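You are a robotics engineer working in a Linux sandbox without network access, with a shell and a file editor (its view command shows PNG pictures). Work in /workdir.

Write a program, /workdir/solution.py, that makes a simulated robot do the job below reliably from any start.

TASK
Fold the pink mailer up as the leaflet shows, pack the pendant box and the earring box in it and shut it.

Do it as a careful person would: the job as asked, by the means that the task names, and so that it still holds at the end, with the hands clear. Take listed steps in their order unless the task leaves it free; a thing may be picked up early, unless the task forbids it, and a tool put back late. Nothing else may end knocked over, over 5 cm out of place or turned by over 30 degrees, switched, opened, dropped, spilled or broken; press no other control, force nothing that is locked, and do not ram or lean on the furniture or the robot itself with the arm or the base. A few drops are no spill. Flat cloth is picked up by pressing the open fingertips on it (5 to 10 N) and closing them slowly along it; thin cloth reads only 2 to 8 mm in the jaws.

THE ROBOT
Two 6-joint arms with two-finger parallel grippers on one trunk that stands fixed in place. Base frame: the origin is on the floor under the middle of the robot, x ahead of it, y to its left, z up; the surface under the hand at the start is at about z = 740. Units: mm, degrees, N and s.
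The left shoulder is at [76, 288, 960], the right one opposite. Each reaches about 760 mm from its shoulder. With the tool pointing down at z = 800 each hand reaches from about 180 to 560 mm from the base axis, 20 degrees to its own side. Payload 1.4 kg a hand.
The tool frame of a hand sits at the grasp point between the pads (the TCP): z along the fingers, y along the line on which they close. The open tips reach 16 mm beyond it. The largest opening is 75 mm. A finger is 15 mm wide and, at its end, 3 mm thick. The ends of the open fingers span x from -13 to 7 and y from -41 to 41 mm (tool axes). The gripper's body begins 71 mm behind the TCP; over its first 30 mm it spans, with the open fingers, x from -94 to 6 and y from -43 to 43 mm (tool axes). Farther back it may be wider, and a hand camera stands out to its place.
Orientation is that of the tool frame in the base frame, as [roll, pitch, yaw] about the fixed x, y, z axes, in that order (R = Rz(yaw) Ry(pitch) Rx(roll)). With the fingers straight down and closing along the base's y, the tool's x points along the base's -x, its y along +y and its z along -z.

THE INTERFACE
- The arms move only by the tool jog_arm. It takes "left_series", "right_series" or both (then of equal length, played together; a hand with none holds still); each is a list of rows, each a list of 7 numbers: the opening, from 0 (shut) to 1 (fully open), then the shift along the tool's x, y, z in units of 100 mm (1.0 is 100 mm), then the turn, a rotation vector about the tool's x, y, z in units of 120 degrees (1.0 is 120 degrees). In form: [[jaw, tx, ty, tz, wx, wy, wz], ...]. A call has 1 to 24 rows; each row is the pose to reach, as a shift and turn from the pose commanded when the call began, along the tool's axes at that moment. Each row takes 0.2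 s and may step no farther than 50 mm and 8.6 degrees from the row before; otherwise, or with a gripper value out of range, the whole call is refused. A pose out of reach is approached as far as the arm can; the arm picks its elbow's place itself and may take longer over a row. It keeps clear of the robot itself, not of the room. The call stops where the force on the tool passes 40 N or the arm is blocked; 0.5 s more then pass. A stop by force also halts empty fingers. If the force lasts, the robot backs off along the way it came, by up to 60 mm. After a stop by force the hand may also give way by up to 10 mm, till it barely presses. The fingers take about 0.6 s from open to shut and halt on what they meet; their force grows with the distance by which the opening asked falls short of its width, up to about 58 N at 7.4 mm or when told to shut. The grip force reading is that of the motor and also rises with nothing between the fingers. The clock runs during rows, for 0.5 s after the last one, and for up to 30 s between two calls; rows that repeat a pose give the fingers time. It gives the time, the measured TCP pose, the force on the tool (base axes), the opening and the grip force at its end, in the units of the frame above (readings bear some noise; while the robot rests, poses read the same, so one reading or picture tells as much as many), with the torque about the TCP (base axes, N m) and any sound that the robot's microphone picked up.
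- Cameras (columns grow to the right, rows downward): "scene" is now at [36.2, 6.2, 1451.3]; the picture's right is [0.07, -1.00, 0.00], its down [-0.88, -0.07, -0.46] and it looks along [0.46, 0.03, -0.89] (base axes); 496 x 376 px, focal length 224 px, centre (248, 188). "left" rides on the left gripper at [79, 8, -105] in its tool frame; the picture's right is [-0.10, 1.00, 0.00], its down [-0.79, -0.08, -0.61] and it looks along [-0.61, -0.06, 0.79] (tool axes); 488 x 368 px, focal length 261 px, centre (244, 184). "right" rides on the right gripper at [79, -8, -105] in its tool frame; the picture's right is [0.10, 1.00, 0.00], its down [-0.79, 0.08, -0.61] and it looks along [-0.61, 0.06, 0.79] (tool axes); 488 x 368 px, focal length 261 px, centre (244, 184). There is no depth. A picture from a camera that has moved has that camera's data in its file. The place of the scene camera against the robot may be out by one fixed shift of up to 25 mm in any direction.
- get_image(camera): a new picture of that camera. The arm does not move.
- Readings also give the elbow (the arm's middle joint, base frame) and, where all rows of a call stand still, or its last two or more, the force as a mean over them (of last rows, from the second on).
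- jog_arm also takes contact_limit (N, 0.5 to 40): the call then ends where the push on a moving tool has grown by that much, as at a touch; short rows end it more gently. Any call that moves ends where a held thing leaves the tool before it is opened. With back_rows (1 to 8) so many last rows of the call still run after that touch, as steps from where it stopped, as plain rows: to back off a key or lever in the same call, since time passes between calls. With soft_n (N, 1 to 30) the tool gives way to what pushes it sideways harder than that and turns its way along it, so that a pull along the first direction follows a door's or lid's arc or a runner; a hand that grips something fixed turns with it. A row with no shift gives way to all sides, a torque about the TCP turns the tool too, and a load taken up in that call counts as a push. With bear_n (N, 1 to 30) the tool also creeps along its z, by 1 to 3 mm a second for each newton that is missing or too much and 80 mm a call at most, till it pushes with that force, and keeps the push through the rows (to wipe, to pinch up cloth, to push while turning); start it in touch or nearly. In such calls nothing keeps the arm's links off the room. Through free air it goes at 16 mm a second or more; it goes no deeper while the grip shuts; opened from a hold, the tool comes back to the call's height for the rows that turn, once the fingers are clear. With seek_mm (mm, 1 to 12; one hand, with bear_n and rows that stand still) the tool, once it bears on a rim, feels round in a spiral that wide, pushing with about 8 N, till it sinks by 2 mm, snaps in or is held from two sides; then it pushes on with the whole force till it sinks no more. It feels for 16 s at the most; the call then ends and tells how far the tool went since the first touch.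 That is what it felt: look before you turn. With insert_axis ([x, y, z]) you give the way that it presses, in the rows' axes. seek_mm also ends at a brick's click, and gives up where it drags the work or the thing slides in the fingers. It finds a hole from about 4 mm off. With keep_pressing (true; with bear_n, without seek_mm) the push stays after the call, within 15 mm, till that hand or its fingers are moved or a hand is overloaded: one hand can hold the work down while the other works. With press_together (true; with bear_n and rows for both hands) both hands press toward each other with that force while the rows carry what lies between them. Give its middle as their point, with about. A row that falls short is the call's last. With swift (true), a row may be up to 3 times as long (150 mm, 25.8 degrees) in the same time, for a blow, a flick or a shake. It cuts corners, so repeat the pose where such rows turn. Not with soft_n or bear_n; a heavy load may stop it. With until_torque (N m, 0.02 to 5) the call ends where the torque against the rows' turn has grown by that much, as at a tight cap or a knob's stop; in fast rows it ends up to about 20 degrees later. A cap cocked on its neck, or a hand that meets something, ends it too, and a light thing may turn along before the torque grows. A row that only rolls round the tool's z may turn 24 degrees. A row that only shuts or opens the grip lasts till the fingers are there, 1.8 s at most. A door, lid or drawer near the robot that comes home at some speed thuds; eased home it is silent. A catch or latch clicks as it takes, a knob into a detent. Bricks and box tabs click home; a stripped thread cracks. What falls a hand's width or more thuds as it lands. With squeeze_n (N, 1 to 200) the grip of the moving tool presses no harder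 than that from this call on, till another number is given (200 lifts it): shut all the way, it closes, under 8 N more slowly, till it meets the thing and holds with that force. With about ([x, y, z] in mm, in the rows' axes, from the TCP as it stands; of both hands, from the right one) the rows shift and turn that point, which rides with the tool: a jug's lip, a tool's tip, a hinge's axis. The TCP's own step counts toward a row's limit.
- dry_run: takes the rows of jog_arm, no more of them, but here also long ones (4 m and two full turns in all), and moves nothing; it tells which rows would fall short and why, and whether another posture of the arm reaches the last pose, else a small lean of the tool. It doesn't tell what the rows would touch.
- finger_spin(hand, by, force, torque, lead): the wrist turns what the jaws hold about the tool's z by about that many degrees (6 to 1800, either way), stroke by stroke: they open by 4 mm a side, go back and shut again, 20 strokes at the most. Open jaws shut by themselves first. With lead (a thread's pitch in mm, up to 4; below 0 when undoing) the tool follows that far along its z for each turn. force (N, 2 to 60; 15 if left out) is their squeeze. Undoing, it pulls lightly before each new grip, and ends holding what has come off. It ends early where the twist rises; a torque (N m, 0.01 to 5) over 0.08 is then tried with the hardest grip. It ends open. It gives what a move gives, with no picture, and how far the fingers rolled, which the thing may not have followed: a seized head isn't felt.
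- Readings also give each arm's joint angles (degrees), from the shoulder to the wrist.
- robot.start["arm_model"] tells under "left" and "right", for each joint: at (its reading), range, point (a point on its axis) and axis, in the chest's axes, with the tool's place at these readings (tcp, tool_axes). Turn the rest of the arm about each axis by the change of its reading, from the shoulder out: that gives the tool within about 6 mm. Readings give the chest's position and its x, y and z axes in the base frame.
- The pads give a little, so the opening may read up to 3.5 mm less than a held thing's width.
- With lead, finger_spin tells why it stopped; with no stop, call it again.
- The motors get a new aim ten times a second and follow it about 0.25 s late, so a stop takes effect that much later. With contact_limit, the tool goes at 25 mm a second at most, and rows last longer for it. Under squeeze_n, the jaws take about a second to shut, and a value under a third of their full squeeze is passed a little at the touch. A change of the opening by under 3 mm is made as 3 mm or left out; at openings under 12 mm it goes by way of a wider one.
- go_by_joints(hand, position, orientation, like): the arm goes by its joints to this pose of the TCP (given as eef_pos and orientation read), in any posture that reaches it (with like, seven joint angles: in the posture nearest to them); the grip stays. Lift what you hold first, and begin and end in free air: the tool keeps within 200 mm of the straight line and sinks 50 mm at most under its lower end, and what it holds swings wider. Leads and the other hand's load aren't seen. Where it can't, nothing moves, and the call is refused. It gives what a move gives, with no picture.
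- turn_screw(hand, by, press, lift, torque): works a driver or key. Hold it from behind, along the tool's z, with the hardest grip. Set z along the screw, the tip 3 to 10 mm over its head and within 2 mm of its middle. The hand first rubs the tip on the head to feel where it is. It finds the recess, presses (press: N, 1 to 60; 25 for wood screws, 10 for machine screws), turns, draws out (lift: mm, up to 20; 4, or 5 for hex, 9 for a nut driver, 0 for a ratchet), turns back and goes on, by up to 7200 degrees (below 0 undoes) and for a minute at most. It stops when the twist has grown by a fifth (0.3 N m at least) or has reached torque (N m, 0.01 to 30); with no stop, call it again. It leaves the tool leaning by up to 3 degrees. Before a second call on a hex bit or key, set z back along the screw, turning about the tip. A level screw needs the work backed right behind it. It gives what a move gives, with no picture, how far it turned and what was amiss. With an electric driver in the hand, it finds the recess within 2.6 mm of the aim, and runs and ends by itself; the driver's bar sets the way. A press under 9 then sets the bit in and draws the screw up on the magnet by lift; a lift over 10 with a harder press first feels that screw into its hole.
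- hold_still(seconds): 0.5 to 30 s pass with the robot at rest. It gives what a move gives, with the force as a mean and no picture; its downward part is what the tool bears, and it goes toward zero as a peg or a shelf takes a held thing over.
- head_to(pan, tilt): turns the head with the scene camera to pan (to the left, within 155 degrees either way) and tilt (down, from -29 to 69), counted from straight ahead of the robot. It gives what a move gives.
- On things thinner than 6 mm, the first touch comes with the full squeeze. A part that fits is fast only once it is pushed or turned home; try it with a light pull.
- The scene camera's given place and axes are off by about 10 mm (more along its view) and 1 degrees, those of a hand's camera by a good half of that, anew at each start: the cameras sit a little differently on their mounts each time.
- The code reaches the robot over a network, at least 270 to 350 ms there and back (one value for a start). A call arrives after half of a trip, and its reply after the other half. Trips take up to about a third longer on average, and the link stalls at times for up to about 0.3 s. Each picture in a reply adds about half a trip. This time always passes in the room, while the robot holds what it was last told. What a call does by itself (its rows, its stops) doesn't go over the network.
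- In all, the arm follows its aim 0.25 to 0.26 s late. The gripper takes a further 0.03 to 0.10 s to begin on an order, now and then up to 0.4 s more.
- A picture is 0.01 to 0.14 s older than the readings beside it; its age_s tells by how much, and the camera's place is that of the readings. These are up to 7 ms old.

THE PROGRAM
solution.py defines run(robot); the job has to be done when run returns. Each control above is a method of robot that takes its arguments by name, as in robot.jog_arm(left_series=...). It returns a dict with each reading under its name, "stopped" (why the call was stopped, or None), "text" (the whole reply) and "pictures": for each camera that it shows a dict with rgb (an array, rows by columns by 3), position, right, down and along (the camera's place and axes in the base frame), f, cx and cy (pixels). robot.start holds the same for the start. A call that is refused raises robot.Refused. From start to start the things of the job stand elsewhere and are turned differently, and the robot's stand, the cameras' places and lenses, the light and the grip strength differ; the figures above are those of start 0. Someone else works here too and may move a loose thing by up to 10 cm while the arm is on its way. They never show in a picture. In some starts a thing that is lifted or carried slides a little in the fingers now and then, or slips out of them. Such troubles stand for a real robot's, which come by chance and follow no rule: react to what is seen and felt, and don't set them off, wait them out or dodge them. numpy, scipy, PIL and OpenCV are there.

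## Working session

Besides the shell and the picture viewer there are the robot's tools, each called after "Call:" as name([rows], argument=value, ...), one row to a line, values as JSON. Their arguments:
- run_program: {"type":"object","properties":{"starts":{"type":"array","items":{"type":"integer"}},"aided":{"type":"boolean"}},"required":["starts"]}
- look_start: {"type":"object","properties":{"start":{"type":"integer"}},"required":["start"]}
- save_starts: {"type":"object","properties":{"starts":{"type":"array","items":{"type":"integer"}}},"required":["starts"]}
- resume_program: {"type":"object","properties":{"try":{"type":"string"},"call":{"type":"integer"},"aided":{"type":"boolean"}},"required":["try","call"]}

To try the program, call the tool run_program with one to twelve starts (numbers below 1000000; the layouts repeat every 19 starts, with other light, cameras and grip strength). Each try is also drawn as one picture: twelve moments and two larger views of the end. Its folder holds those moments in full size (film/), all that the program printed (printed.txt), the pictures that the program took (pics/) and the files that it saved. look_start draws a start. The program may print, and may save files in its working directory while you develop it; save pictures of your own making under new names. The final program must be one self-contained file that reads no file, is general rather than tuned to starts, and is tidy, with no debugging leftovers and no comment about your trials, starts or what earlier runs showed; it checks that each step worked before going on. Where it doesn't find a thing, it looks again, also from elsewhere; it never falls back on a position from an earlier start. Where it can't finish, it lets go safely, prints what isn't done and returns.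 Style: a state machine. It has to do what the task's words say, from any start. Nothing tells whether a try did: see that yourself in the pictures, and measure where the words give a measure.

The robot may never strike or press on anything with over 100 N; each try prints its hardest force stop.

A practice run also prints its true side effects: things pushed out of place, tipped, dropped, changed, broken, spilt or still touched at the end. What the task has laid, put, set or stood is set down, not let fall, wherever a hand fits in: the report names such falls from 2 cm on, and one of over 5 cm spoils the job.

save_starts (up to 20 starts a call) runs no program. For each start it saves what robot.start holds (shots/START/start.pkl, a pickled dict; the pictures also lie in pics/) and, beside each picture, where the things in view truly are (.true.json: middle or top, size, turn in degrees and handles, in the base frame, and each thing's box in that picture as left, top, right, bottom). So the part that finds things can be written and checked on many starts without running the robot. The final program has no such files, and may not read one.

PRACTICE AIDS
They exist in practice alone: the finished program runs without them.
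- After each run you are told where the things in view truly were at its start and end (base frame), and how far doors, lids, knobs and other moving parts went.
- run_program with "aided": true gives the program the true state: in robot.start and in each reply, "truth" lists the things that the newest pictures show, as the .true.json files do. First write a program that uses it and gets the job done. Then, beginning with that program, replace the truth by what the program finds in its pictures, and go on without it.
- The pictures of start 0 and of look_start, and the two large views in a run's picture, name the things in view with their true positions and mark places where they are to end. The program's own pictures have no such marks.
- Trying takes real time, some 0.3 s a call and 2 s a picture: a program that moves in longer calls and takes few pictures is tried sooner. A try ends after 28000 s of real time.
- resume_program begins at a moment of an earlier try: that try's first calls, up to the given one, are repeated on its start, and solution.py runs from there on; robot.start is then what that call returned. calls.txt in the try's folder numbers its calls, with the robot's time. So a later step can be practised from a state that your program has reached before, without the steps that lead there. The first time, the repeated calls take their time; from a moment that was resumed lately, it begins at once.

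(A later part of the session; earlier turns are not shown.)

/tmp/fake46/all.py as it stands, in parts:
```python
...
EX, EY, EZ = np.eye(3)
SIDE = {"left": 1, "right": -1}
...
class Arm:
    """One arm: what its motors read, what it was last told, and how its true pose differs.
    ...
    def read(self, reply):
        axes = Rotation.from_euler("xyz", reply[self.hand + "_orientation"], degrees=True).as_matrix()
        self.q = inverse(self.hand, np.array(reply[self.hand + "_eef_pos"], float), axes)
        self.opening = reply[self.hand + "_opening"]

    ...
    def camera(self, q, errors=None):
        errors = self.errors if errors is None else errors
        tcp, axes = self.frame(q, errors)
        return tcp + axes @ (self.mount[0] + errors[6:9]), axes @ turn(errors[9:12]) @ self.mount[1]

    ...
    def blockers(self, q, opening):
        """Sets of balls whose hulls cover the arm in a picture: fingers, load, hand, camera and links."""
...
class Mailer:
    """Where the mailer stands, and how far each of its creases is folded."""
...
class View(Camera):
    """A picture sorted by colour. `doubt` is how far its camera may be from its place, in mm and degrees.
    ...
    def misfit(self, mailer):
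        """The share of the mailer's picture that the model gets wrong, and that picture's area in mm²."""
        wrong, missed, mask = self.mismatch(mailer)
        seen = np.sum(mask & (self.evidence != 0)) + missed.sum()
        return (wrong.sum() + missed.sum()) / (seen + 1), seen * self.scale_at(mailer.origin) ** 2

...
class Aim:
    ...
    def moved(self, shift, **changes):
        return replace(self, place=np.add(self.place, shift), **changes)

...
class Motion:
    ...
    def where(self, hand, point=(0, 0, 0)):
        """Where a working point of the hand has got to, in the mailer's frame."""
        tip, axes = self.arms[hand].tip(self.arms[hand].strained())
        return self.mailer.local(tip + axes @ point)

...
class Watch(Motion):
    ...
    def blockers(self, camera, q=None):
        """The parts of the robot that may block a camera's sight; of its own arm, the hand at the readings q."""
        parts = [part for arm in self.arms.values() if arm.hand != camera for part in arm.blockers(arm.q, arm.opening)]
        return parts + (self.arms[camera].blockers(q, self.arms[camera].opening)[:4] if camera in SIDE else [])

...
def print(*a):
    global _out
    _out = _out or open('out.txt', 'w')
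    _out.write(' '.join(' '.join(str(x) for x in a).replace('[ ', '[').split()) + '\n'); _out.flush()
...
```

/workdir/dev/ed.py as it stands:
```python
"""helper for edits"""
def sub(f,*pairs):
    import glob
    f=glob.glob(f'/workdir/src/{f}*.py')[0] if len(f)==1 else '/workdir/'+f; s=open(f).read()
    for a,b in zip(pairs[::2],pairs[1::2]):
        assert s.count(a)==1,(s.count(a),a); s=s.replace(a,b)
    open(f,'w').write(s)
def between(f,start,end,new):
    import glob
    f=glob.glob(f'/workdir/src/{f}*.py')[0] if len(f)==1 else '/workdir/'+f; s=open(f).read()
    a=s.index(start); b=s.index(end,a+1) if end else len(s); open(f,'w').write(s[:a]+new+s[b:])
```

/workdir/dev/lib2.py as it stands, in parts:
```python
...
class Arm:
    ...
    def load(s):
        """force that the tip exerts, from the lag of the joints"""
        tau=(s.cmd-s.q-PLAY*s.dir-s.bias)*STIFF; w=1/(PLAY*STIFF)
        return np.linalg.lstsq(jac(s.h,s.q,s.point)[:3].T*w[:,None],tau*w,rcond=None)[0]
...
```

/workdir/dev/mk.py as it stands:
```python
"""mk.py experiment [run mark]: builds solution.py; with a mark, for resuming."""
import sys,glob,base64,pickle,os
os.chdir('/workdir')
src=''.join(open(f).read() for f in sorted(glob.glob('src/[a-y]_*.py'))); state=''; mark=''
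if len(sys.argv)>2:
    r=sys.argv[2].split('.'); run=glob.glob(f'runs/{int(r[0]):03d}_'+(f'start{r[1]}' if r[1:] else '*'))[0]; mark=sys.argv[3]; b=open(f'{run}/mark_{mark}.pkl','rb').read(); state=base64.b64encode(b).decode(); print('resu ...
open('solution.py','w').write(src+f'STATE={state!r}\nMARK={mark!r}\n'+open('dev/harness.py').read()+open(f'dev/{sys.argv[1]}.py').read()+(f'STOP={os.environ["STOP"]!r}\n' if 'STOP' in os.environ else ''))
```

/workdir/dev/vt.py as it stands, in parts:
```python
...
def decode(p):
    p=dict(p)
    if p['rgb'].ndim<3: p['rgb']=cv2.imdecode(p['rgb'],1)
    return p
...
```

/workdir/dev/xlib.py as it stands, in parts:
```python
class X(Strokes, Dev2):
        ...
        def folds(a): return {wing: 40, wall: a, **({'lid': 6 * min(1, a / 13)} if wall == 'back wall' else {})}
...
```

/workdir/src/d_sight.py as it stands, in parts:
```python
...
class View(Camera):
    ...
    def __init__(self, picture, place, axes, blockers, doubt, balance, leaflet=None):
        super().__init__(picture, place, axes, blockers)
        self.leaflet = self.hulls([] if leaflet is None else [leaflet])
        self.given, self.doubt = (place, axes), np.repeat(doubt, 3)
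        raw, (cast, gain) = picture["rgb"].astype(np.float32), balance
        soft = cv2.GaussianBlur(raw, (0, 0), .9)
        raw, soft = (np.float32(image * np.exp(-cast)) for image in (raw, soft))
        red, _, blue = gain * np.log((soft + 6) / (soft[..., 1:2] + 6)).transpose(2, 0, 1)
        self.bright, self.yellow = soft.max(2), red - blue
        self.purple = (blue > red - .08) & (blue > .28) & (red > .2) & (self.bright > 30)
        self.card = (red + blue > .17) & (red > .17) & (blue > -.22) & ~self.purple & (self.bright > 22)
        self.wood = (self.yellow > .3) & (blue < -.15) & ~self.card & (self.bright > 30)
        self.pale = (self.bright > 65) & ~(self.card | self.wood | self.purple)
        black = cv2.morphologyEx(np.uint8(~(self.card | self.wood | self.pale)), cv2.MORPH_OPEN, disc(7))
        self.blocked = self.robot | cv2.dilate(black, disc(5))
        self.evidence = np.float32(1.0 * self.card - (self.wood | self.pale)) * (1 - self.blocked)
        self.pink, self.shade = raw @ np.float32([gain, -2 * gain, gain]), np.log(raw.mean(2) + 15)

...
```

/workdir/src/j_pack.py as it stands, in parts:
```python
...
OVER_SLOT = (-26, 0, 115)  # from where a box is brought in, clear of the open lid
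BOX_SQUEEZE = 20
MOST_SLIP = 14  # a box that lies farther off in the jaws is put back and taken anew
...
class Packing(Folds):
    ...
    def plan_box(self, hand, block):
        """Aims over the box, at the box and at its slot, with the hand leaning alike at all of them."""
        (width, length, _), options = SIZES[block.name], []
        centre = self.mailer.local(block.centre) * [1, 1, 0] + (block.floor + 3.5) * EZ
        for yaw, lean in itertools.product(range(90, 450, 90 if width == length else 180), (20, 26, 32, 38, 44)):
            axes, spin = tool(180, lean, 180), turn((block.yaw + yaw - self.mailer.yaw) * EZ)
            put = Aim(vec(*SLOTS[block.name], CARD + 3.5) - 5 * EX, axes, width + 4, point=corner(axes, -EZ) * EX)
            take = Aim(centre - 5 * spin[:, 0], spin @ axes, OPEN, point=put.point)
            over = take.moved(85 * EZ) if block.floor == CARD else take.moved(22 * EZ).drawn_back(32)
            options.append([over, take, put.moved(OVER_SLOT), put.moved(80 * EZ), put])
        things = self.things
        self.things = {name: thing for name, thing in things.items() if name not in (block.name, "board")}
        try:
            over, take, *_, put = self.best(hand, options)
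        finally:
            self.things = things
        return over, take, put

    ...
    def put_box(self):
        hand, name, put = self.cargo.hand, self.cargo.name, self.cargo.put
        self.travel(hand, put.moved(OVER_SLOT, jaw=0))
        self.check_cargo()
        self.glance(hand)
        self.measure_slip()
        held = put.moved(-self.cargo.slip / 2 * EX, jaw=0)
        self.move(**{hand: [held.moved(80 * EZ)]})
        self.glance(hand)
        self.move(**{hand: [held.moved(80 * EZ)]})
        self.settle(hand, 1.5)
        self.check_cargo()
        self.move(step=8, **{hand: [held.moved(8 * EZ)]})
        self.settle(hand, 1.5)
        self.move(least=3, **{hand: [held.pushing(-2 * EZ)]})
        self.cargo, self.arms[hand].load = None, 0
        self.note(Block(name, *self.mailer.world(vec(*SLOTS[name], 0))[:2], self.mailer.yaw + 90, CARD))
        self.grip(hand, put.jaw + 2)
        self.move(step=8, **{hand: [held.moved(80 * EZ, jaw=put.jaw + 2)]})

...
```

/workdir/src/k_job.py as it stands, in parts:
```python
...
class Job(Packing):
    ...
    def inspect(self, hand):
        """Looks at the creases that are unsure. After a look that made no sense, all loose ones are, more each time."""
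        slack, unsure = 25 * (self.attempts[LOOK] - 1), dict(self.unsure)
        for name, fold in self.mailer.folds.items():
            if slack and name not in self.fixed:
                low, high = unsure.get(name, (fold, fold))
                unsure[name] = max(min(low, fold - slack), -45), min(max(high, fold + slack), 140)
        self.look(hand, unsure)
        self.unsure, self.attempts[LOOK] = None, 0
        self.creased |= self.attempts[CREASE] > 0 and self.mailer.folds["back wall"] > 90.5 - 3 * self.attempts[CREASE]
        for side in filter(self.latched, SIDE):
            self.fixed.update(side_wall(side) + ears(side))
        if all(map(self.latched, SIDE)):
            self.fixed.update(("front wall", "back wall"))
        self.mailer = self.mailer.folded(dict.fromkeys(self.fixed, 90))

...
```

```bash
cd /workdir && cat > /tmp/e.py <<'E'
exec(open('/workdir/dev/ed.py').read())
s=open('/workdir/src/j_pack.py').read()
s=s.replace('put.moved(80 * EZ), put]','put.moved(HOVER + 8 * EX), put]').replace('held.moved(80 * EZ','held.moved(HOVER')
s=s.replace('BOX_SQUEEZE = 20','HOVER = 60 * EZ            # from where it is lowered\nBOX_SQUEEZE = 20')
open('/workdir/src/j_pack.py','w').write(s)
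E
python3 /tmp/e.py; cat dev/mis.py
```

```text
"""mis.py run.start from to: misfit of logged pictures against the model logged with the next picture"""
exec(open('/workdir/dev/vt.py').read())
ims=[]
for spec in sys.argv[1:]:
    r,a,b=spec.split(':'); r=r.split('.'); run=glob.glob(f'/workdir/runs/{int(r[0]):03d}_'+(f'start{r[1]}' if r[1:] else '*'))[0]
    log=pickle.load(open(run+'/log.pkl','rb')); d=pickle.load(open(sorted(glob.glob(run+'/mark_*.pkl'),key=lambda f:int(f.split('_')[-1][:-4]))[-1],'rb'))
    arms={}
    for h,v in d['_arms'].items(): arms[h]=Arm.__new__(Arm); arms[h].__dict__.update(v)
    for k,(n,cam,p,st,truth,m) in enumerate(log):
        if not int(a)<=n<=int(b): continue
        m=Mailer(*log[min(k+1,len(log)-1)][5]); p=decode(p)
        bl=[x for h in SIDE if h!=cam for x in arms[h].blockers(*st[h][:2])]
        if cam in SIDE: v=View(p,*arms[cam].camera(st[cam][0]),bl+arms[cam].blockers(*st[cam][:2])[:3],(1,.25),(d['balances'][cam] if 'balances' in d else (d['casts'][cam],1)),d['things'].get('leaflet'))
        else: pl,ax=given_pose(p); v=View(p,pl+d['scene_error'][0],ax@d['scene_error'][1],bl,(3,.2),(d['balances'][cam] if 'balances' in d else (d['casts'][cam],1)),d['things'].get('leaflet'))
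        refine(m,[v],{})
        im=draw(v,m,p['rgb']); wrong,missed,mask=v.mismatch(m); im[wrong]=(0,0,255); im[missed]=(255,0,0)
        cv2.putText(im,f'{r} {n} {cam} %.3f'%v.misfit(m)[0],(5,16),0,.55,(0,255,255),1); ims.append(im)
montage(ims[:9],c=min(3,len(ims)),size=(488,368))
```

```bash
cd /workdir && sed -i 's/\[:3\],(1,.25)/[:4],(1,.25)/' dev/mis.py && python3 dev/mis.py 132.33:294:300 132.33:320:328; python3 -c "
import pickle;print(pickle.load(open('runs/132_start33/mark_14.pkl','rb'))['balances'])"
```

```text
{'scene': (array([-0.07162669,  0.        ,  0.08092274]), np.float64(1.5960569189591853)), 'left': (array([-0.02238903,  0.        ,  0.04601605]), np.float64(1.4619634456066666)), 'right': (array([-0.0009333 ,  0.        ,  0.05912471]), np.float64(1.5428037476593122))}
```

View /workdir/v/a.png

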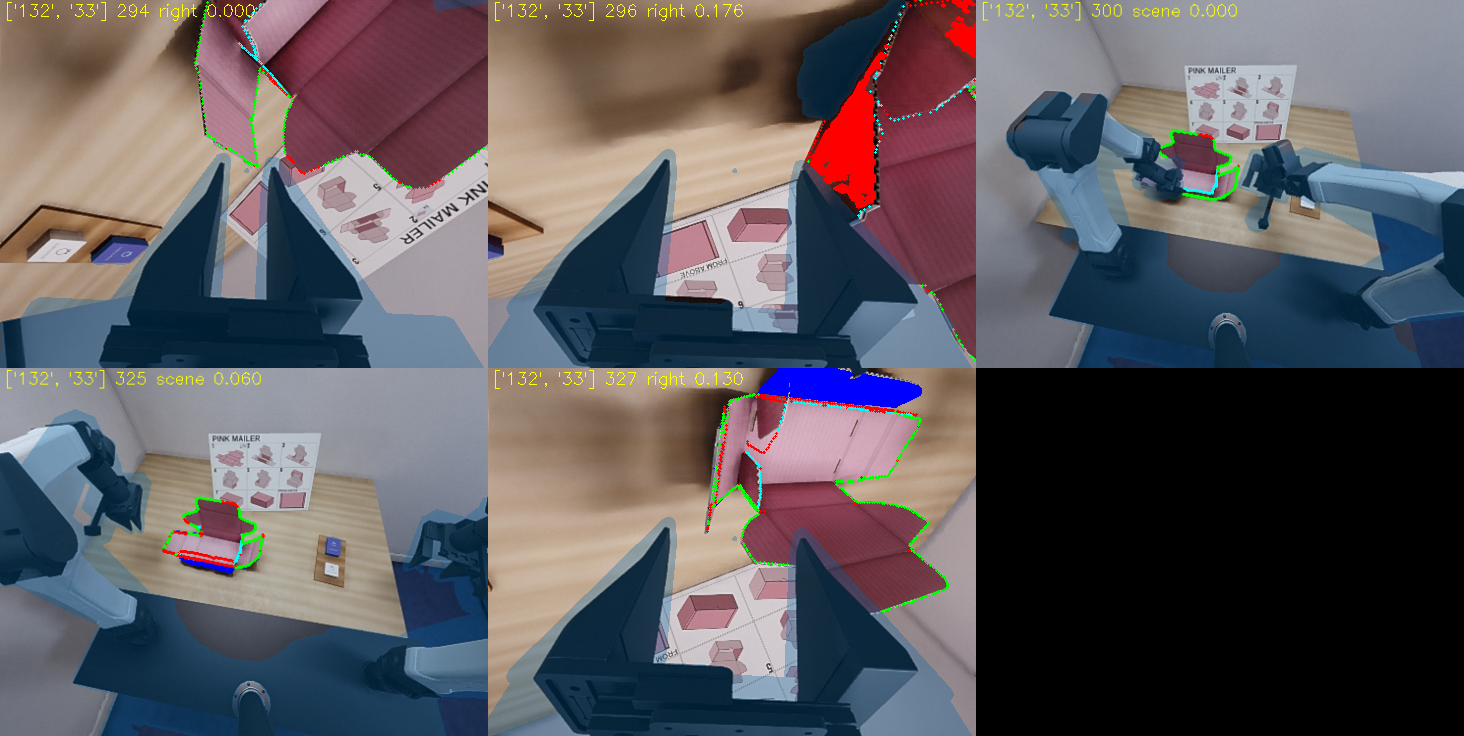

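```bash
cd /workdir && cat > /tmp/t.py <<'E'
exec(open('/workdir/dev/vt.py').read())
np.set_printoptions(precision=2)
d=pickle.load(open('/workdir/runs/132_start33/mark_14.pkl','rb')); cast,gain=d['balances']['right']
for n,cam,p,st,truth,m in pickle.load(open('/workdir/runs/132_start33/log.pkl','rb')):
    if n==296:
        soft=cv2.GaussianBlur(decode(p)['rgb'].astype(np.float32),(0,0),2)*np.exp(-cast); t=gain*np.log((soft+6)/(soft[...,1:2]+6))
        for name,(x,y) in dict(under=(360,160),under2=(375,110),under3=(350,190),corner=(475,35),lid=(440,200),wood=(60,130),shade=(250,80),shade2=(290,60),mid=(150,40),board=(20,235)).items(): print(name,soft[y,x].round(),t[y,x,[0,2]],'sum %.2f'%t[y,x].sum())
E
python3 /tmp/t.py
```

```text
under [108.  42.  34.] [ 1.34 -0.26] sum 1.08
under2 [116.  47.  39.] [ 1.29 -0.26] sum 1.03
under3 [58. 22. 18.] [ 1.25 -0.29] sum 0.96
corner [118.  50.  42.] [ 1.23 -0.24] sum 0.99
lid [111.  49.  61.] [1.15 0.29] sum 1.44
wood [174. 147. 116.] [ 0.25 -0.35] sum -0.10
shade [59. 40. 28.] [ 0.55 -0.47] sum 0.08
shade2 [83. 57. 40.] [ 0.53 -0.5 ] sum 0.03
mid [118.  92.  65.] [ 0.37 -0.49] sum -0.12
board [159. 117.  76.] [ 0.45 -0.63] sum -0.18
```

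```bash
cd /workdir && cat src/h_holds.py; cat > dev/reg.py <<'E'
"""reg.py glob: misfit statistics of logged pictures"""
exec(open('/workdir/dev/vt.py').read())
out={}
for run in sorted(glob.glob('/workdir/runs/'+sys.argv[1])):
    log=pickle.load(open(run+'/log.pkl','rb')); d=pickle.load(open(sorted(glob.glob(run+'/mark_*.pkl'),key=lambda f:int(f.split('_')[-1][:-4]))[-1],'rb'))
    arms={}
    for h,v in d['_arms'].items(): arms[h]=Arm.__new__(Arm); arms[h].__dict__.update(v)
    first=pickle.load(open(run+'/mark_2.pkl','rb'))['_n']
    for k,(n,cam,p,st,truth,m) in enumerate(log):
        if n<=first or cam=='scene': continue
        m=Mailer(*log[min(k+1,len(log)-1)][5]); p=decode(p); arms[cam].load=50*(45<st[cam][1]<53)
        bl=[x for h in SIDE if h!=cam for x in arms[h].blockers(*st[h][:2])]
        v=View(p,*arms[cam].camera(st[cam][0]),bl+arms[cam].blockers(*st[cam][:2])[:4],(1,.25),(d['balances'][cam] if 'balances' in d else (d['casts'][cam],1)),d['things'].get('leaflet'))
        out[run[14:],n]=v.misfit(m)[0]
pickle.dump(out,open(sys.argv[2],'wb'))
E
python3 dev/reg.py '132_*' /tmp/a.pkl; cat > /tmp/e.py <<'E'
exec(open('/workdir/dev/ed.py').read())
sub('d','self.card = (red + blue > .17) & (red > .17) & (blue > -.22) & ~self.purple & (self.bright > 22)','self.card = (red + blue > np.where(blue > -.22, .17, .8)) & (red > .17) & ~self.purple & (self.bright > 22)',
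'(blue < -.15) & ~self.card & (self.bright > 30)','(blue < -.15) & (red + blue < .45) & ~self.card & (self.bright > 30)')
E
python3 /tmp/e.py; python3 dev/reg.py '132_*' /tmp/b.pkl; python3 -c "
import pickle;a,b=(pickle.load(open(f'/tmp/{k}.pkl','rb')) for k in 'ab')
print(len(a),[(k,round(float(a[k]),3),round(float(b[k]),3)) for k in a if abs(a[k]-b[k])>.006])"
```

```text
# ---------------------------------------------------------------- holding and moving the mailer

def side_wall(side):
    return [f"{side} {name}" for name in ("outer wall", "wall top", "inner wall")]


def ears(side):
    return [f"{side} back ear", f"{side} front ear"]


WALL_MIDDLE = 84.5       # Y of the middle of a rolled side wall
WALL_TOP = 66.0
DOUBLE_WALL = (6, 13.5)  # what the jaws read on a side wall that is latched


@dataclass
class Hold:
    hand: str
    kind: str            # "pin", "clasp", "wall" or "rim"
    force: np.ndarray
    way_out: np.ndarray
    place: np.ndarray = None  # where the fingers have come to rest on the mailer


class Holds(Strokes):
    """Ways in which one hand keeps the mailer still for the other, and in which the mailer is moved."""

    def __init__(self, robot):
        super().__init__(robot)
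        self.holds = {}

    def holding(self, hand):
        return self.holds[hand].kind if hand in self.holds else None

    def bear_down(self, hand, aim, kind, force, way_out):
        self.holds[hand] = Hold(hand, kind, force, way_out)
        self.move(least=3, **{hand: [aim.pushing(-3 * EZ), aim.pushing(force)]})
        self.holds[hand].place = self.where(hand)

    def slipped(self, hand):
        hold = self.holds.get(hand)
        return bool(hold) and hold.kind != "pin" and (hold.place is None or norm(self.where(hand) - hold.place) > 10)

    def release(self, hand):
        """Lets go of the mailer, if this hand holds it."""
        hold = self.holds.pop(hand, None)
        if hold:
            aim = self.now(hand)
            self.move(least=3, **{hand: [aim.pushing(hold.force / 6), aim]})
            if hold.kind != "pin":
                self.grip(hand, 25)
            self.move(**{hand: [aim.moved(hold.way_out, jaw=self.arms[hand].jaw)]})

    def clear(self, *hands):
        for hand in hands:
            self.release(hand)
            self.park(hand)

    def pin(self, hand, places, stroke, wall, most):
        """Presses the flat card on the table with shut fingers, clear of the other hand's stroke and the wall's swing.

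        Of the places, those near the wall hold best, and those near the table's edge do not hold at all.
        """
        self.park(OTHER[hand])
        poses = POSES[::2][POSES[::2, 2, 2] < -cos(47)]
        levers = [.25 * abs(x - PANELS[wall].hinge[0]) + 5 * lacking(self.mailer.x + x - self.front_edge, 60) for x, _ in places]
        options = [[Aim(vec(*place, CARD), axes, 0, -20 * EZ, corner(axes, -EZ))] for place in places for axes in poses]
        card = [standing(self.mailer.folded({wall: angle}))[::2] for angle in np.arange(most, self.mailer.folds[wall], -9)]
        others = np.r_[self.swept(OTHER[hand], stroke), np.concatenate(card) - [0, 0, 0, 20]]
        aim = self.best(hand, options, others=others, bias=np.add.outer(levers, 16 * (1 + poses[:, 2, 2])).ravel())[0].slack()
        self.approach(hand, aim.moved(25 * EZ), aim.moved(3 * EZ))
        self.bear_down(hand, aim, "pin", -20 * EZ, 25 * EZ)

    def clasp(self, hand):
        """Draws the half-raised front wall upright between the jaws, and presses its foot on the table."""
        s, options = SIDE[hand], []
        for y, lean in itertools.product((25, 35, 45), (25, 30, 35, 40)):
            axes = turn(-3 * EY) @ tool(90 * s, lean, 90 * s)
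            options.append([Aim(vec(x, s * y, CARD), axes, jaw,
                                point=corner(axes, -EZ) * EX + np.sign(axes[0, 1]) * jaw / 2 * EY)
                            for x, jaw in ((-48, 66), (-51, 3))])
        middle = balls(self.mailer.world(sheet(vec(-100, 0, 60), 200 * EX, 200 * EZ, 20)), -10)
        wide, shut = self.best(hand, options, ["front wall"], middle)
        self.approach(hand, wide.moved(70 * EZ), wide.moved(5 * EZ))
        self.move(least=3, **{hand: [wide.pushing(-4 * EZ)]})
        self.move(step=2.5, **{hand: [shut.pushing(-4 * EZ)]})
        self.grip(hand, 0, 40)
        self.bear_down(hand, replace(shut, jaw=0), "clasp", -16 * EZ, 70 * EZ)

    def take_wall(self, hand):
        """Grips the latched side wall on the hand's own side, and presses it on the table."""
        options = [[Aim(vec(x, SIDE[hand] * WALL_MIDDLE, 40), tool(camera, lean, 180), 30, -12 * EZ)]
                   for x in (-20, -10, 0) for lean in (10, 20, 30, 40) for camera in (180, 0)]
        aim = self.best(hand, options, side_wall(hand) + ears(hand))[0].slack()
        self.approach(hand, aim.drawn_back(45))
        self.move(**{hand: [aim]})
        self.settle(hand, 1.5)
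        if not DOUBLE_WALL[0] < self.grip(hand, 0) < DOUBLE_WALL[1]:
            raise Trouble(f"the {hand} hand has missed its wall")
        self.bear_down(hand, replace(aim, jaw=0), "wall", -12 * EZ, 70 * EZ)

    def take_rim(self, hand):
        """Sets the slightly open jaws on the outer edge of a side wall, out of the lid's way."""
        s, jaw, force, options = SIDE[hand], 10, vec(0, -3 * SIDE[hand], -16), []
        for lean, x in itertools.product((52, 58), (-15, 0)):
            axes = tool(180, lean, 90 * s)
            options.append([Aim(vec(x, s * (89.5 - jaw * cos(lean)), WALL_TOP), axes, jaw, force,
                                vec(2, np.sign(axes[2, 1]) * jaw / 2, 0))])
        aim = self.best(hand, options, PANELS)[0].slack()
        self.approach(hand, aim.moved((0, 22 * s, 10)), aim.moved((0, 10 * s, 4)), within=1.2)
        self.move(step=4, least=3, **{hand: [aim.moved((0, -3 * s, 4))]})
        self.bear_down(hand, aim.moved(-3 * s * EY), "rim", force, vec(0, 30 * s, 30))

    # -- moving the mailer

    def gap(self, mailer, names=("leaflet", *SIZES)):
        """How far the mailer keeps from these things."""
        card = cKDTree(mailer.outline()[:, :3])
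        return min([(card.query(thing[:, :3])[0] - thing[:, 3]).min() for name, thing in self.things.items() if name in names] + [100])

    def course(self, goal):
        """Poses by which the mailer gets to `goal`, turning early or late so as to keep off the other things."""
        start, end = np.array([[m.x, m.y, wrap(m.yaw)] for m in (self.mailer, goal)])
        share = np.linspace(0, 1, 9)[1:, None]
        courses = [[Mailer(*pose, self.mailer.folds) for pose in start + (end - start) * share ** np.array(haste)]
                   for haste in ((1, 1, 1), (1, 1, 2), (1, 1, .6), (2, .7, 2), (.7, 2, 2))]
        return max(courses, key=lambda course: min(15, *map(self.gap, course)))

    def carry(self, goal, clamp=5, press=3):
        """Clamps the mailer between both hands, by a flat edge or a wall on either side, and slides it on the table."""
        course = self.course(goal)
        edges = {"back ear": (78, 135), "inner wall": (0, WALL_END), "front ear": (-78, 135)}
        flat = [(x, y) for name, (x, y) in edges.items()
                if all(self.mailer.place(f"{side} {name}", (x, s * y, 0))[2] < 2 for side, s in SIDE.items())]
        aims = self.clamping(flat, 11, course) if flat else self.clamping([(-10, WALL_MIDDLE + 5)], 35, course)

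        def both(make):
            return {hand: make(aims[hand], s) for hand, s in SIDE.items()}

        def along(aim, s):
            path = [self.carried(aim.pushing((0, -s * clamp, -press)), pose) for pose in course]
            way = path[-1].place - aim.place
            return [a.pushing(a.force + .9 * press * way / max(norm(way), 20)) for a in path]

        for hand, s in SIDE.items():
            self.travel(hand, aims[hand].moved((0, 12 * s, 30)))
        self.glance("right")
        self.move(step=6, **both(lambda a, s: [a.moved(12 * s * EY, force=-press * EZ)]))
        self.move(step=3, least=4, **both(lambda a, s: [a.pushing((0, -s * force, -press)) for force in (3, clamp + 1)]))
        paths = both(along)
        self.move(step=8, **{hand: path[:-1] for hand, path in paths.items()})
        self.insist(25, 5, 8, **{hand: path[-1] for hand, path in paths.items()})
        self.mailer = course[-1]
        self.move(step=8, least=3, **both(lambda a, s: [a.moved(12 * s * EY, force=-EZ), a.moved((0, 24 * s, 8)),
                                                        a.moved((0, 28 * s, 50))]))

    def clamping(self, spots, lean, course):
        """For each hand, the aim at the pair of edges by which both can best follow the course."""
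        choices = []
        for spot, hand in itertools.product(spots, SIDE):
            s, tilts = SIDE[hand], np.arange(0, 45, 5)
            aims = [Aim(vec(spot[0], s * (spot[1] + 1.5), 0), turn(-tilt * EY) @ tool(180, lean, 90 * s),
                        point=(7.5 * min(1, tilt / 10), 0, 0)) for tilt in tilts]
            costs = .06 * tilts
            for ridden in zip(*([aim.moved(14 * s * EY), self.carried(aim, course[3]), self.carried(aim, course[-1])]
                                for aim in aims)):
                postures = np.array([self.posture(hand, aim) for aim in ridden])
                costs = costs + self.cost(hand, postures, 0, 0 * EZ, Mailer(0, 0, 0), PANELS, ROBOT_BODY)
                costs[joint_margin(postures) < 3] = np.inf
            choices.append((costs.min(), aims[costs.argmin()]))
        left, right = min(zip(choices[::2], choices[1::2]), key=lambda pair: pair[0][0] + pair[1][0])
        self.accept("left", [left[0]], [left[1]])
        self.accept("right", [right[0]], [right[1]])
        return {"left": left[1], "right": right[1]}

    def drag(self, hand, goal):
        """Lifts the mailer a little with the hand that grips it, and sets it down at `goal`."""
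        aim, course = self.now(hand), self.course(goal)
        self.move(least=3, **{hand: [aim, aim.moved(10 * EZ)]})
        self.move(**{hand: [self.carried(aim.moved(10 * EZ), pose) for pose in course[1::2]]})
        self.mailer = course[-1]
        self.move(least=3, **{hand: [aim, aim.pushing(self.holds[hand].force)]})


729 [(('132_start33', 296), 0.177, 0.001), (('132_start33', 306), 0.176, 0.0), (('132_start33', 312), 0.009, 0.0), (('132_start33', 316), 0.168, 0.0), (('132_start33', 353), 0.159, 0.001), (('132_start41', 375), 0.084, 0.0), (('132_start41', 382), 0.054, 0.0), (('132_start41', 390), 0.007, 0.014)]
```

```bash
cd /workdir && cat > /tmp/e.py <<'E'
exec(open('/workdir/dev/ed.py').read())
sub('k','''        for name, fold in self.mailer.folds.items():
            if slack and''','''        if self.mailer.folds["front wall"] > 75 and not (self.fixed or self.holds):
            unsure["front wall"] = 35, 95
        for name, fold in self.mailer.folds.items():
            if slack and''')
E
python3 /tmp/e.py; python3 dev/mk.py j1; cat src/i_folds.py
```

```text
# ---------------------------------------------------------------- the folds

class Folds(Holds):
    """The strokes that fold the mailer. Each is done by one hand, while the other holds if need be."""

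    # -- getting under the flat card

    def hook(self, hand, edge, azimuth, angle=30, press=20):
        """One fingertip pins the card behind a crease while the other draws the panel's edge up."""
        out, axis, half = heading(azimuth), heading(azimuth + 90), 37.0

        def aim(axes, swing=0, width=half, force=0, share=1.0, jaw=None):
            way = np.sign(axes[:, 1] @ out)
            pin = corner(axes, -EZ) * EX - way * width * EY
            point, axes = pin + way * width * (1 - share) * EY, turn(-swing * axis) @ axes
            place = vec(*edge, CARD) - 2 * half * out + axes @ (point - pin)
            return Aim(place, axes, 2 * width if jaw is None else jaw, -force * EZ, point)

        ways = list(itertools.product(range(-30, 31, 10), (90, -90)))
        starts = [turn(2.4 * axis) @ turn(tilt * out) @ tool(azimuth + side) for tilt, side in ways]
        axes = self.best(hand, [[aim(axes, swing, force=press) for swing in (0, angle)] for axes in starts],
                         bias=[(tilt / 15) ** 2 for tilt, _ in ways])[0].axes
        feeler = aim(axes, -2, share=-1).moved(2.6 * EZ)
        self.approach(hand, feeler.moved(7 * out + 30 * EZ), feeler.moved(7 * out + 3 * EZ), within=1.2)
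        self.move(least=3, **{hand: [feeler.moved(7 * out, force=-2.5 * EZ), feeler.moved(-3 * out, force=-2.5 * (EZ + out))]})
        shift = (self.where(hand, feeler.point) - feeler.place) * [1, 1, 0]
        self.move(least=2, **{hand: [aim(axes, force=force, share=share).moved(shift)
                                     for force, share in ((press / 2, .2), (press, .6))]})
        self.grip(hand, 0, 7)
        for swing, rows in ((0, 4), (4, 10), (angle, 1)):
            width = min(half, self.arms[hand].opening / 2)
            self.move(step=24, least=rows, **{hand: [aim(axes, swing, width, press, jaw=0).moved(shift)]})
        self.grip(hand, OPEN)
        self.move(**{hand: [aim(axes, .6 * angle).moved(shift), aim(axes, .5 * angle).moved(shift + 45 * EZ)]})

    def scoop(self, name, edge, depth, axes):
        """Aims that slip one finger under a panel's raised edge, tilt the panel and close on it."""
        jaw, edge, out, folds = 24, vec(*edge, 0), PANELS[name].outward, {name: 40}
        lower = corner(axes, -EZ) * EX - np.sign(axes[2, 1]) * jaw / 2 * EY
        held = self.mailer.folded(folds).place(name, edge - depth * out + CARD / 2 * EZ)
        aim = Aim(edge + 7 * out + FINGER * abs(axes[2, 1]) * EZ, axes, jaw, point=lower)
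        return [aim, aim.moved(-13 * out + 1.5 * EZ), Aim(held, axes, jaw, EZ - out, lower, folds),
                Aim(held, axes, CARD + 2, EZ - out, lower * EX, folds)]

    def lift(self, hand, name, edge, depth, wall, grips, force, squeeze, pins):
        """Slips under a hooked panel, grips it and swings it up with its wall.

        The best of the `grips` is taken: a skew at the start, and how far the card turns between the pads after that.
        """
        options = []
        for skew, twist in grips:
            aims = self.scoop(name, edge, depth, tool(180, 50, 90 * SIDE[hand]) @ turn(skew * EY))
            for angle, share in ((13, 1), (30, 1), (50, 1), (70, 1), (96, 1), (70, 0), (50, 0)):
                folds = {**aims[3].folds, wall: angle, **({"lid": 6} if wall == "back wall" else {})}
                aim = self.riding(aims[3], name, aims[3].folds, folds)
                aims.append(replace(aim, jaw=0, axes=aim.axes @ turn(twist * angle / 90 * EY),
                                    force=share * force * self.mailer.folded(folds).frames[name][0][:, 2]))
            options.append(aims)
        aims = self.best(hand, options, [name])
        self.pin(OTHER[hand], pins, aims[2::2], wall, 100)
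        self.approach(hand, aims[0].moved(25 * EZ), aims[0].moved(5 * EZ), within=1.2)
        self.move(least=4, **{hand: [aims[0].moved(-3 * EZ, force=-1.5 * EZ)]})
        shift = (self.where(hand, aims[0].point) - aims[0].place) * EZ
        self.move(least=2, **{hand: [aims[0].moved(shift + 2 * EZ)]})
        self.settle(hand, 1)
        self.move(step=4, least=2, **{hand: [aim.moved(shift) for aim in aims[1:4]]})
        self.grip(hand, 0, squeeze)
        self.move(step=10, **{hand: aims[4:]})
        self.move(least=3, **{hand: [replace(aims[-1], jaw=40), aims[-1].drawn_back(50, jaw=40)]})

    # -- the back and front walls

    def lift_back_wall(self):
        self.lift("left", "left lid wing", (180, 131.3), 25, "back wall",
                  itertools.product((-35, -25, -15, -5), (30, 45, 60, 75)), 2, 5, list(itertools.product((-45, -30, -15), (-45, -20, 0))))

    def lift_front_wall(self):
        self.lift("right", "right front ear", (-104, -130), 35, "front wall",
                  itertools.product((-10, 0, 10, 20), (-30, -45, -60, -75)), 4, 20, list(itertools.product((-5, 5), (45, 20, 0))))

    def push_back_wall(self, hand, deep):
        """Pushes the back wall and lid over from behind; `deep`, so far that the wall stays upright afterwards."""
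        s, start = SIDE[hand], self.mailer.folds["back wall"]

        def mark(angle, folds=None):
            point = np.interp(angle, (63, 75, 95, 115), (170, 150, 128, 109)), np.interp(angle, (63, 95, 115), (65, 42, 25))
            moment = np.interp(angle, (130, 150, 165), (140, 800, 950))
            return self.mark_on("back wall", angle, (point[0], s * point[1]), moment, folds=folds)

        angles = [*np.linspace(start + 15, 130, max(2, int((135 - start) / 17))), *((145, 158, 168) if deep else (140,))]
        marks = [mark(start).ahead()] + [mark(angle) for angle in angles]
        splayed = {f"{side} back ear": -42 for side in SIDE} if deep else {}
        out = [mark(angle, splayed) for angle in ((135, 112, 100) if deep else (115, 95, 78))]
        aims = self.plan(hand, marks + out[:2] + [out[2].ahead(25)], ["lid", "back wall", f"{hand} lid wing", f"{hand} back ear"])
        aims, out = aims[:-3], aims[-3:]
        self.pin(OTHER[hand], [(x, -s * y) for x, y in ((-10, 143), (10, 143))] + [(0, -s * 180)] * (not deep),
                 aims, "back wall", angles[-1] + 3)
        self.approach(hand, aims[0], within=2.5)
        self.move(step=7, **{hand: aims[1:-2]})
        deepest = aims[-1].moved(5 * marks[-1].mailer.frames["back wall"][0][:, 0])
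        for _ in range(3):
            self.move(step=5, **{hand: [aims[-2], deepest]})
            if not deep or (self.where(hand, deepest.point) - aims[-1].place)[2] < 5:
                break
            self.move(least=12, **{hand: [deepest]})
            self.move(step=8, **{hand: [aims[-4].pushing(2 * marks[-4].way)]})
        self.move(**{hand: [aim.slack() for aim in aims[-2:-1] + out]})

    def nudge_back_wall(self, hand):
        """Sets the back wall upright again, so that its ear lies within the side wall."""
        point = (104, SIDE[hand] * 62)
        marks = [self.mark_on("back wall", min(self.mailer.folds["back wall"], 88), point).ahead(12),
                 replace(self.mark_on("back wall", 96, point), force=2.5)]
        self.push(hand, marks, ["back wall", f"{hand} back ear"], 0)

    def fold_ear(self, hand, ear):
        start, point = self.mailer.folds[ear], (75 if "back" in ear else -82, SIDE[hand] * 124)
        angles = np.linspace(start + 15, 166, int((166 - start) / 17))
        marks = [self.mark_on(ear, start, point).ahead()] + [self.mark_on(ear, angle, point, 45) for angle in angles]
        self.push(hand, marks, [ear], np.sum(angles < 92))

    def open_wing(self, hand):
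        """Pushes a lid wing back flat, out of the way of the ear and the side wall."""
        wing = f"{hand} lid wing"
        start, point = self.mailer.folds[wing], (182, SIDE[hand] * 120)
        marks = [self.mark_on(wing, angle, point, 70, way=-1) for angle in (start, start - 15, -15, -35, -50)]
        self.push(hand, [marks[0].ahead()] + marks[1:], [wing], 1)

    # -- the side walls

    def on_side_wall(self, side, x, outer, rolled, radius, lean, out, jaw, force, finger):
        """An aim with the inner face of one finger on the inner wall, `radius` mm from its crease."""
        s, folds = SIDE[side], dict(zip(side_wall(side), (outer, rolled / 2, rolled / 2)))
        axes, shift = self.mailer.folded(folds).frames[f"{side} inner wall"]
        return Aim(shift + axes @ vec(x, s * (INNER_HINGE + radius), 0), turn(-s * out * EX) @ tool(180, lean, 180), jaw,
                   force * axes[:, 2], vec(2, finger * s * jaw / 2, 0), folds)

    def raise_side_wall(self, hand):
        """While the other hand lifts the mailer a little, slips a finger under the side wall, and then raises it."""
        other, options = OTHER[hand], []
        for x, lean in itertools.product((-10, 0), (20, 26, 32, 38)):
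            under = self.on_side_wall(hand, x, 0, 0, 46, 0, 52, 44, 0, 1).moved(8 * EZ)
            stages = ((12, 22, 0, 52), (30, 24, .3, 50), (50, 24, .6, 44), (70, 24, 1, 36), (90, 26, 1, 30), (90, 55, 1, 26))
            options.append([under.moved(28 * SIDE[hand] * EY), under]
                           + [self.on_side_wall(hand, x, outer, rolled, 44, share * lean, out, 26, .8, 1)
                              for outer, rolled, share, out in stages])
        aims = self.best(hand, options, side_wall(hand) + ears(hand))
        self.approach(hand, aims[0].moved(20 * EZ), aims[0])
        held = self.now(other)
        self.move(least=3, **{other: [held, held.moved(22 * EZ)]})
        self.settle(other, 2)
        self.move(step=8, **{hand: aims[1:2]})
        self.move(least=3, **{other: [held, held.pushing(self.holds[other].force)]})
        self.move(step=10, **{hand: aims[2:]})
        self.move(**{hand: [aim.slack() for aim in (aims[-2], aims[-3], aims[-3].drawn_back(45))]})

    def roll_side_wall(self, hand, from_above):
        """Rolls the inner wall over the ears between the open jaws, unless it lies there, and squeezes it in."""
        s, names, options = SIDE[hand], side_wall(hand), []
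        outer, top, inner = (self.mailer.folds[name] for name in names)
        rolled, done = min(top + inner, 50), dict.fromkeys(names, 90)
        stages = ((min(outer, 70) - 12, rolled, 20, 0), (min(outer, 70) + 10, rolled, 20, .8), (90, rolled + 12, 15, 1),
                  (90, 65, 8, 1.7), (90, 90, 0, 2), (90, 112, 0, 2), (90, 135, 0, 2))
        for x, lean in itertools.product((-10, 0, 8), (24, 30, 36, 42)):
            astride = Aim(vec(x, s * WALL_MIDDLE, 32), tool(180, lean, 180), 70, point=2 * EX, folds=done)
            rolling = [self.on_side_wall(hand, x, a, b, 42, lean, out, 74, force, -1) for a, b, out, force in stages]
            low = replace(astride, place=vec(x, s * WALL_MIDDLE, 18), jaw=56, point=0 * EX, force=-15 * EZ)
            options.append(([astride.drawn_back(65)] if from_above else rolling) + [astride, low])
        *aims, low = self.best(hand, options, names + ears(hand))
        low = low.slack()
        self.approach(hand, aims[0], within=3)
        self.move(step=7, **{hand: aims[1:]})
        self.grip(hand, 0, 16)
        self.grip(hand, 56)
        self.move(step=5, **{hand: [low]})
        if DOUBLE_WALL[0] < self.grip(hand, 0) < DOUBLE_WALL[1]:
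            return self.seat_tabs(hand, replace(low, jaw=0), from_above)
        self.grip(hand, 70)
        self.move(**{hand: [low.drawn_back(75, jaw=70)]})

    def seat_tabs(self, hand, aim, stays):
        """The jaws hold the tabs over their slots. With the squeeze eased they slide down, and drag the tabs in.

        If they are not both in by then, and the wall stays rolled by itself, a press on its top drives them home.
        """
        clicks = self.clicks
        for squeeze, force in ((5, 21), (8, 26), (11, 30)):
            down = aim.moved(-8 * EZ, force=-force * EZ)
            self.grip(hand, 0, squeeze)
            self.move(least=8, **{hand: [down, down]})
            self.move(least=3, **{hand: [down.slack()]})
            if self.clicks >= clicks + 2:
                break
            self.grip(hand, 16)
            self.move(least=2, **{hand: [aim.moved(3 * EZ, jaw=16)]})
            self.grip(hand, 0)
        self.grip(hand, 30)
        self.move(**{hand: [aim.drawn_back(75, jaw=30)]})
        if self.clicks < clicks + 2 and (stays or self.clicks > clicks):
            top = Aim(vec(0, aim.place[1], WALL_TOP + 1), aim.axes, 3, point=corner(aim.axes, -EZ) * EX)
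            self.move(least=3, **{hand: [top.moved(14 * EZ)]})
            self.settle(hand, 1.5)
            self.move(least=3, **{hand: [top.pushing(-3 * EZ), top.pushing(-16 * EZ)]})
            self.move(least=3, **{hand: [top, top.moved(15 * EZ)]})

    # -- the lid

    def fold_tuck_flap(self, hand):
        """Grips the tuck flap from the side, and folds it over while it pulls the lid back against it."""
        s, name, depth, options = SIDE[hand], "tuck flap", 26, []
        axes, shift = self.mailer.frames[name]
        start = np.array([self.mailer.folds["lid"], self.mailer.folds[name]])
        stages = [(*(start + share * ((-33, 138) - start)), 4.5 * min(1, .3 + 1.5 * share))
                  for share in np.linspace(0, 1, 10)[1:]] + [(-20, 95, 1.5), (-10, 62, 0)]
        for skew, flip in itertools.product((0, 8, 16, 24, 32), (1, -1)):
            y, z = flip * EZ, vec(-sin(skew), -s * cos(skew), 0)
            aim = Aim(shift + axes @ vec(TUCK_HINGE + 33, s * (72.8 - depth), CARD / 2),
                      axes @ np.column_stack([np.cross(y, z), y, z]), 30)
            options.append([aim.drawn_back(depth + 20), aim] + [
                replace(self.riding(aim, name, {}, {"lid": lid, name: tuck}), jaw=0,
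                        force=-force * self.mailer.folded({"lid": lid}).frames["lid"][0][:, 2]) for lid, tuck, force in stages])
        aims = self.best(hand, options, [name, "lid", f"{hand} lid wing"])
        self.approach(hand, aims[0])
        self.move(step=8, **{hand: aims[1:2]})
        self.grip(hand, 0)
        self.move(**{hand: aims[2:]})
        self.move(least=3, **{hand: [replace(aims[-1], jaw=30), aims[-1].drawn_back(depth + 25, jaw=30)]})

    def fold_wing(self, hand):
        """Folds a lid wing over with one finger, and then pinches it flat on the lid to set its crease."""
        s, wing, options = SIDE[hand], f"{hand} lid wing", []
        start, lid = min(self.mailer.folds[wing], 60), self.mailer.folds["lid"]
        stages = [(start - 28, 0, 0), (start, 0, 0)] + [
            (angle, 1.8 + .4 * (angle > 100), np.interp(angle, (42, 125), (7, -2))) for angle in np.linspace(start + 20, 125, 6)]
        for lean, camera, spin in itertools.product((38, 46, 54, 62, 70, 78), (-90, 90), (0, -15, 15)):
            axes, aims = turn(spin * s * EZ) @ tool(camera, lean, 90 * s), []
            for angle, force, give in stages:
                mark = self.mark_on(wing, angle, (167, s * (WING_HINGE + 40)), folds={"lid": lid + give})
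                jaw = 74 if angle < 120 else 66
                point = vec(2, -np.sign(axes[0, 1]) * (jaw / 2 + np.interp(angle, (0, 60, 110), (6, 2, 0))), 0)
                aims.append(Aim(mark.place, axes, jaw, force * mark.way, point))
            pinch = Aim(self.mailer.place("lid", (166, s * 46, 4)), tool(camera, lean, 90 * s), 50, point=2 * EX)
            options.append(aims + [pinch, replace(pinch, jaw=6)])
        aims = self.best(hand, options, [wing, "lid"])[:-1]
        self.approach(hand, aims[0], within=2.5)
        self.drive(hand, aims[1:6])
        self.drive(hand, aims[6:])
        self.grip(hand, 0, 20)
        self.move(least=2, **{hand: [replace(aims[-1], jaw=0)]})
        self.grip(hand, 66)
        self.move(step=8, **{hand: [aim.slack() for aim in aims[-2:-5:-1] + [aims[-4].drawn_back(50)]]})

    def press_lid(self, hand, angle, force):
        start, point = self.mailer.folds["lid"], (205, SIDE[hand] * 10)
        angles = np.linspace(min(start + 13, angle - 3), angle, 4)
        marks = [self.mark_on("lid", start, point).ahead(12)] + [self.mark_on("lid", a, point, 190) for a in angles]
        return self.push(hand, marks[:-1] + [replace(marks[-1], force=force)], ["lid", "tuck flap"], 1)

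    def spanning(self, y, axes, lid, tuck, behind, ahead, press, push):
        """An aim with one fingertip on the lid and the other on the tuck flap, so many mm from their crease."""
        folds = {"lid": lid, "tuck flap": tuck}
        mailer = self.mailer.folded(folds)
        back = mailer.place("lid", (TUCK_HINGE - behind, y, 0))
        front = mailer.place("tuck flap", (TUCK_HINGE + ahead, y, 0))
        slope = turn(-atan2(back[2] - front[2], back[0] - front[0]) * EY)
        force, axes = mailer.frames["lid"][0] @ vec(-push, 0, press), slope @ axes
        return Aim((back + front) / 2, axes, norm(back - front), force, corner(axes, slope @ -EZ) * EX, folds)

    def by_one_finger(self, aim, finger, name, folds, point, force=0):
        """The aim with only its front finger (-1) or its rear one (1) on a panel, at a point of the flat blank."""
        axes, shift = self.mailer.folded(folds).frames[name]
        tip = aim.point + finger * np.sign(aim.axes[0, 1]) * aim.jaw / 2 * EY
        return Aim(shift + axes @ point, aim.axes, aim.jaw, force * axes[:, 2], tip, folds)

    def tuck_in(self, hand):
        """Spans the lid and the tuck flap with the jaws, bends the flap in and lowers it behind the front wall."""
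        s, lid, tuck, options = SIDE[hand], self.mailer.folds["lid"], self.mailer.folds["tuck flap"], []
        level = max(lid + 8, 84 - tuck / 2)
        stages = [(level, tuck + 5, 35, 43, 1, .5), (level - 2, 86, 34, 39, 1, 3), (47, 106, 33, 36, .3, 3.5),
                  (46, 122, 32, 33, .3, 3.5), (58, 122, 32, 32, 1.2, 3), (70, 122, 30, 30, 1.6, 1.5)]
        for camera, lean, y in itertools.product((90, -90), (0, 12, 24, 36), (0, 20 * s)):
            aims = [self.spanning(y, tool(camera, lean, 90 * s), *stage) for stage in stages]
            onto = [replace(self.by_one_finger(aims[0], -1, "tuck flap", {"lid": angle}, (TUCK_HINGE + 43, y, 0)), folds={})
                    for angle in (lid - 12, lid)]
            down = [self.by_one_finger(replace(aims[-1], jaw=jaw, axes=turn(back * EY) @ aims[-1].axes), 1, "lid",
                                       {"lid": angle, "tuck flap": 90}, (TUCK_HINGE - 30, y, 0), force)
                    for jaw, back, angle, force in ((46, 10, 72, 2), (60, 25, 76, 2.5), (60, 25, 90, 5))]
            options.append(onto + aims + down)
        aims = self.best(hand, options, ["lid", "tuck flap", "front wall"])
        self.approach(hand, aims[0])
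        self.move(step=6, **{hand: aims[1:3]})
        self.grip(hand, aims[2].jaw, 15)
        for aim in aims[3:6]:
            self.insist(12, 3, 3, **{hand: aim})
        self.move(step=3, least=5, **{hand: aims[6:]})
        self.move(step=8, least=3, **{hand: [aims[-1].slack(), aims[-1].slack().moved(45 * EZ)]})
```

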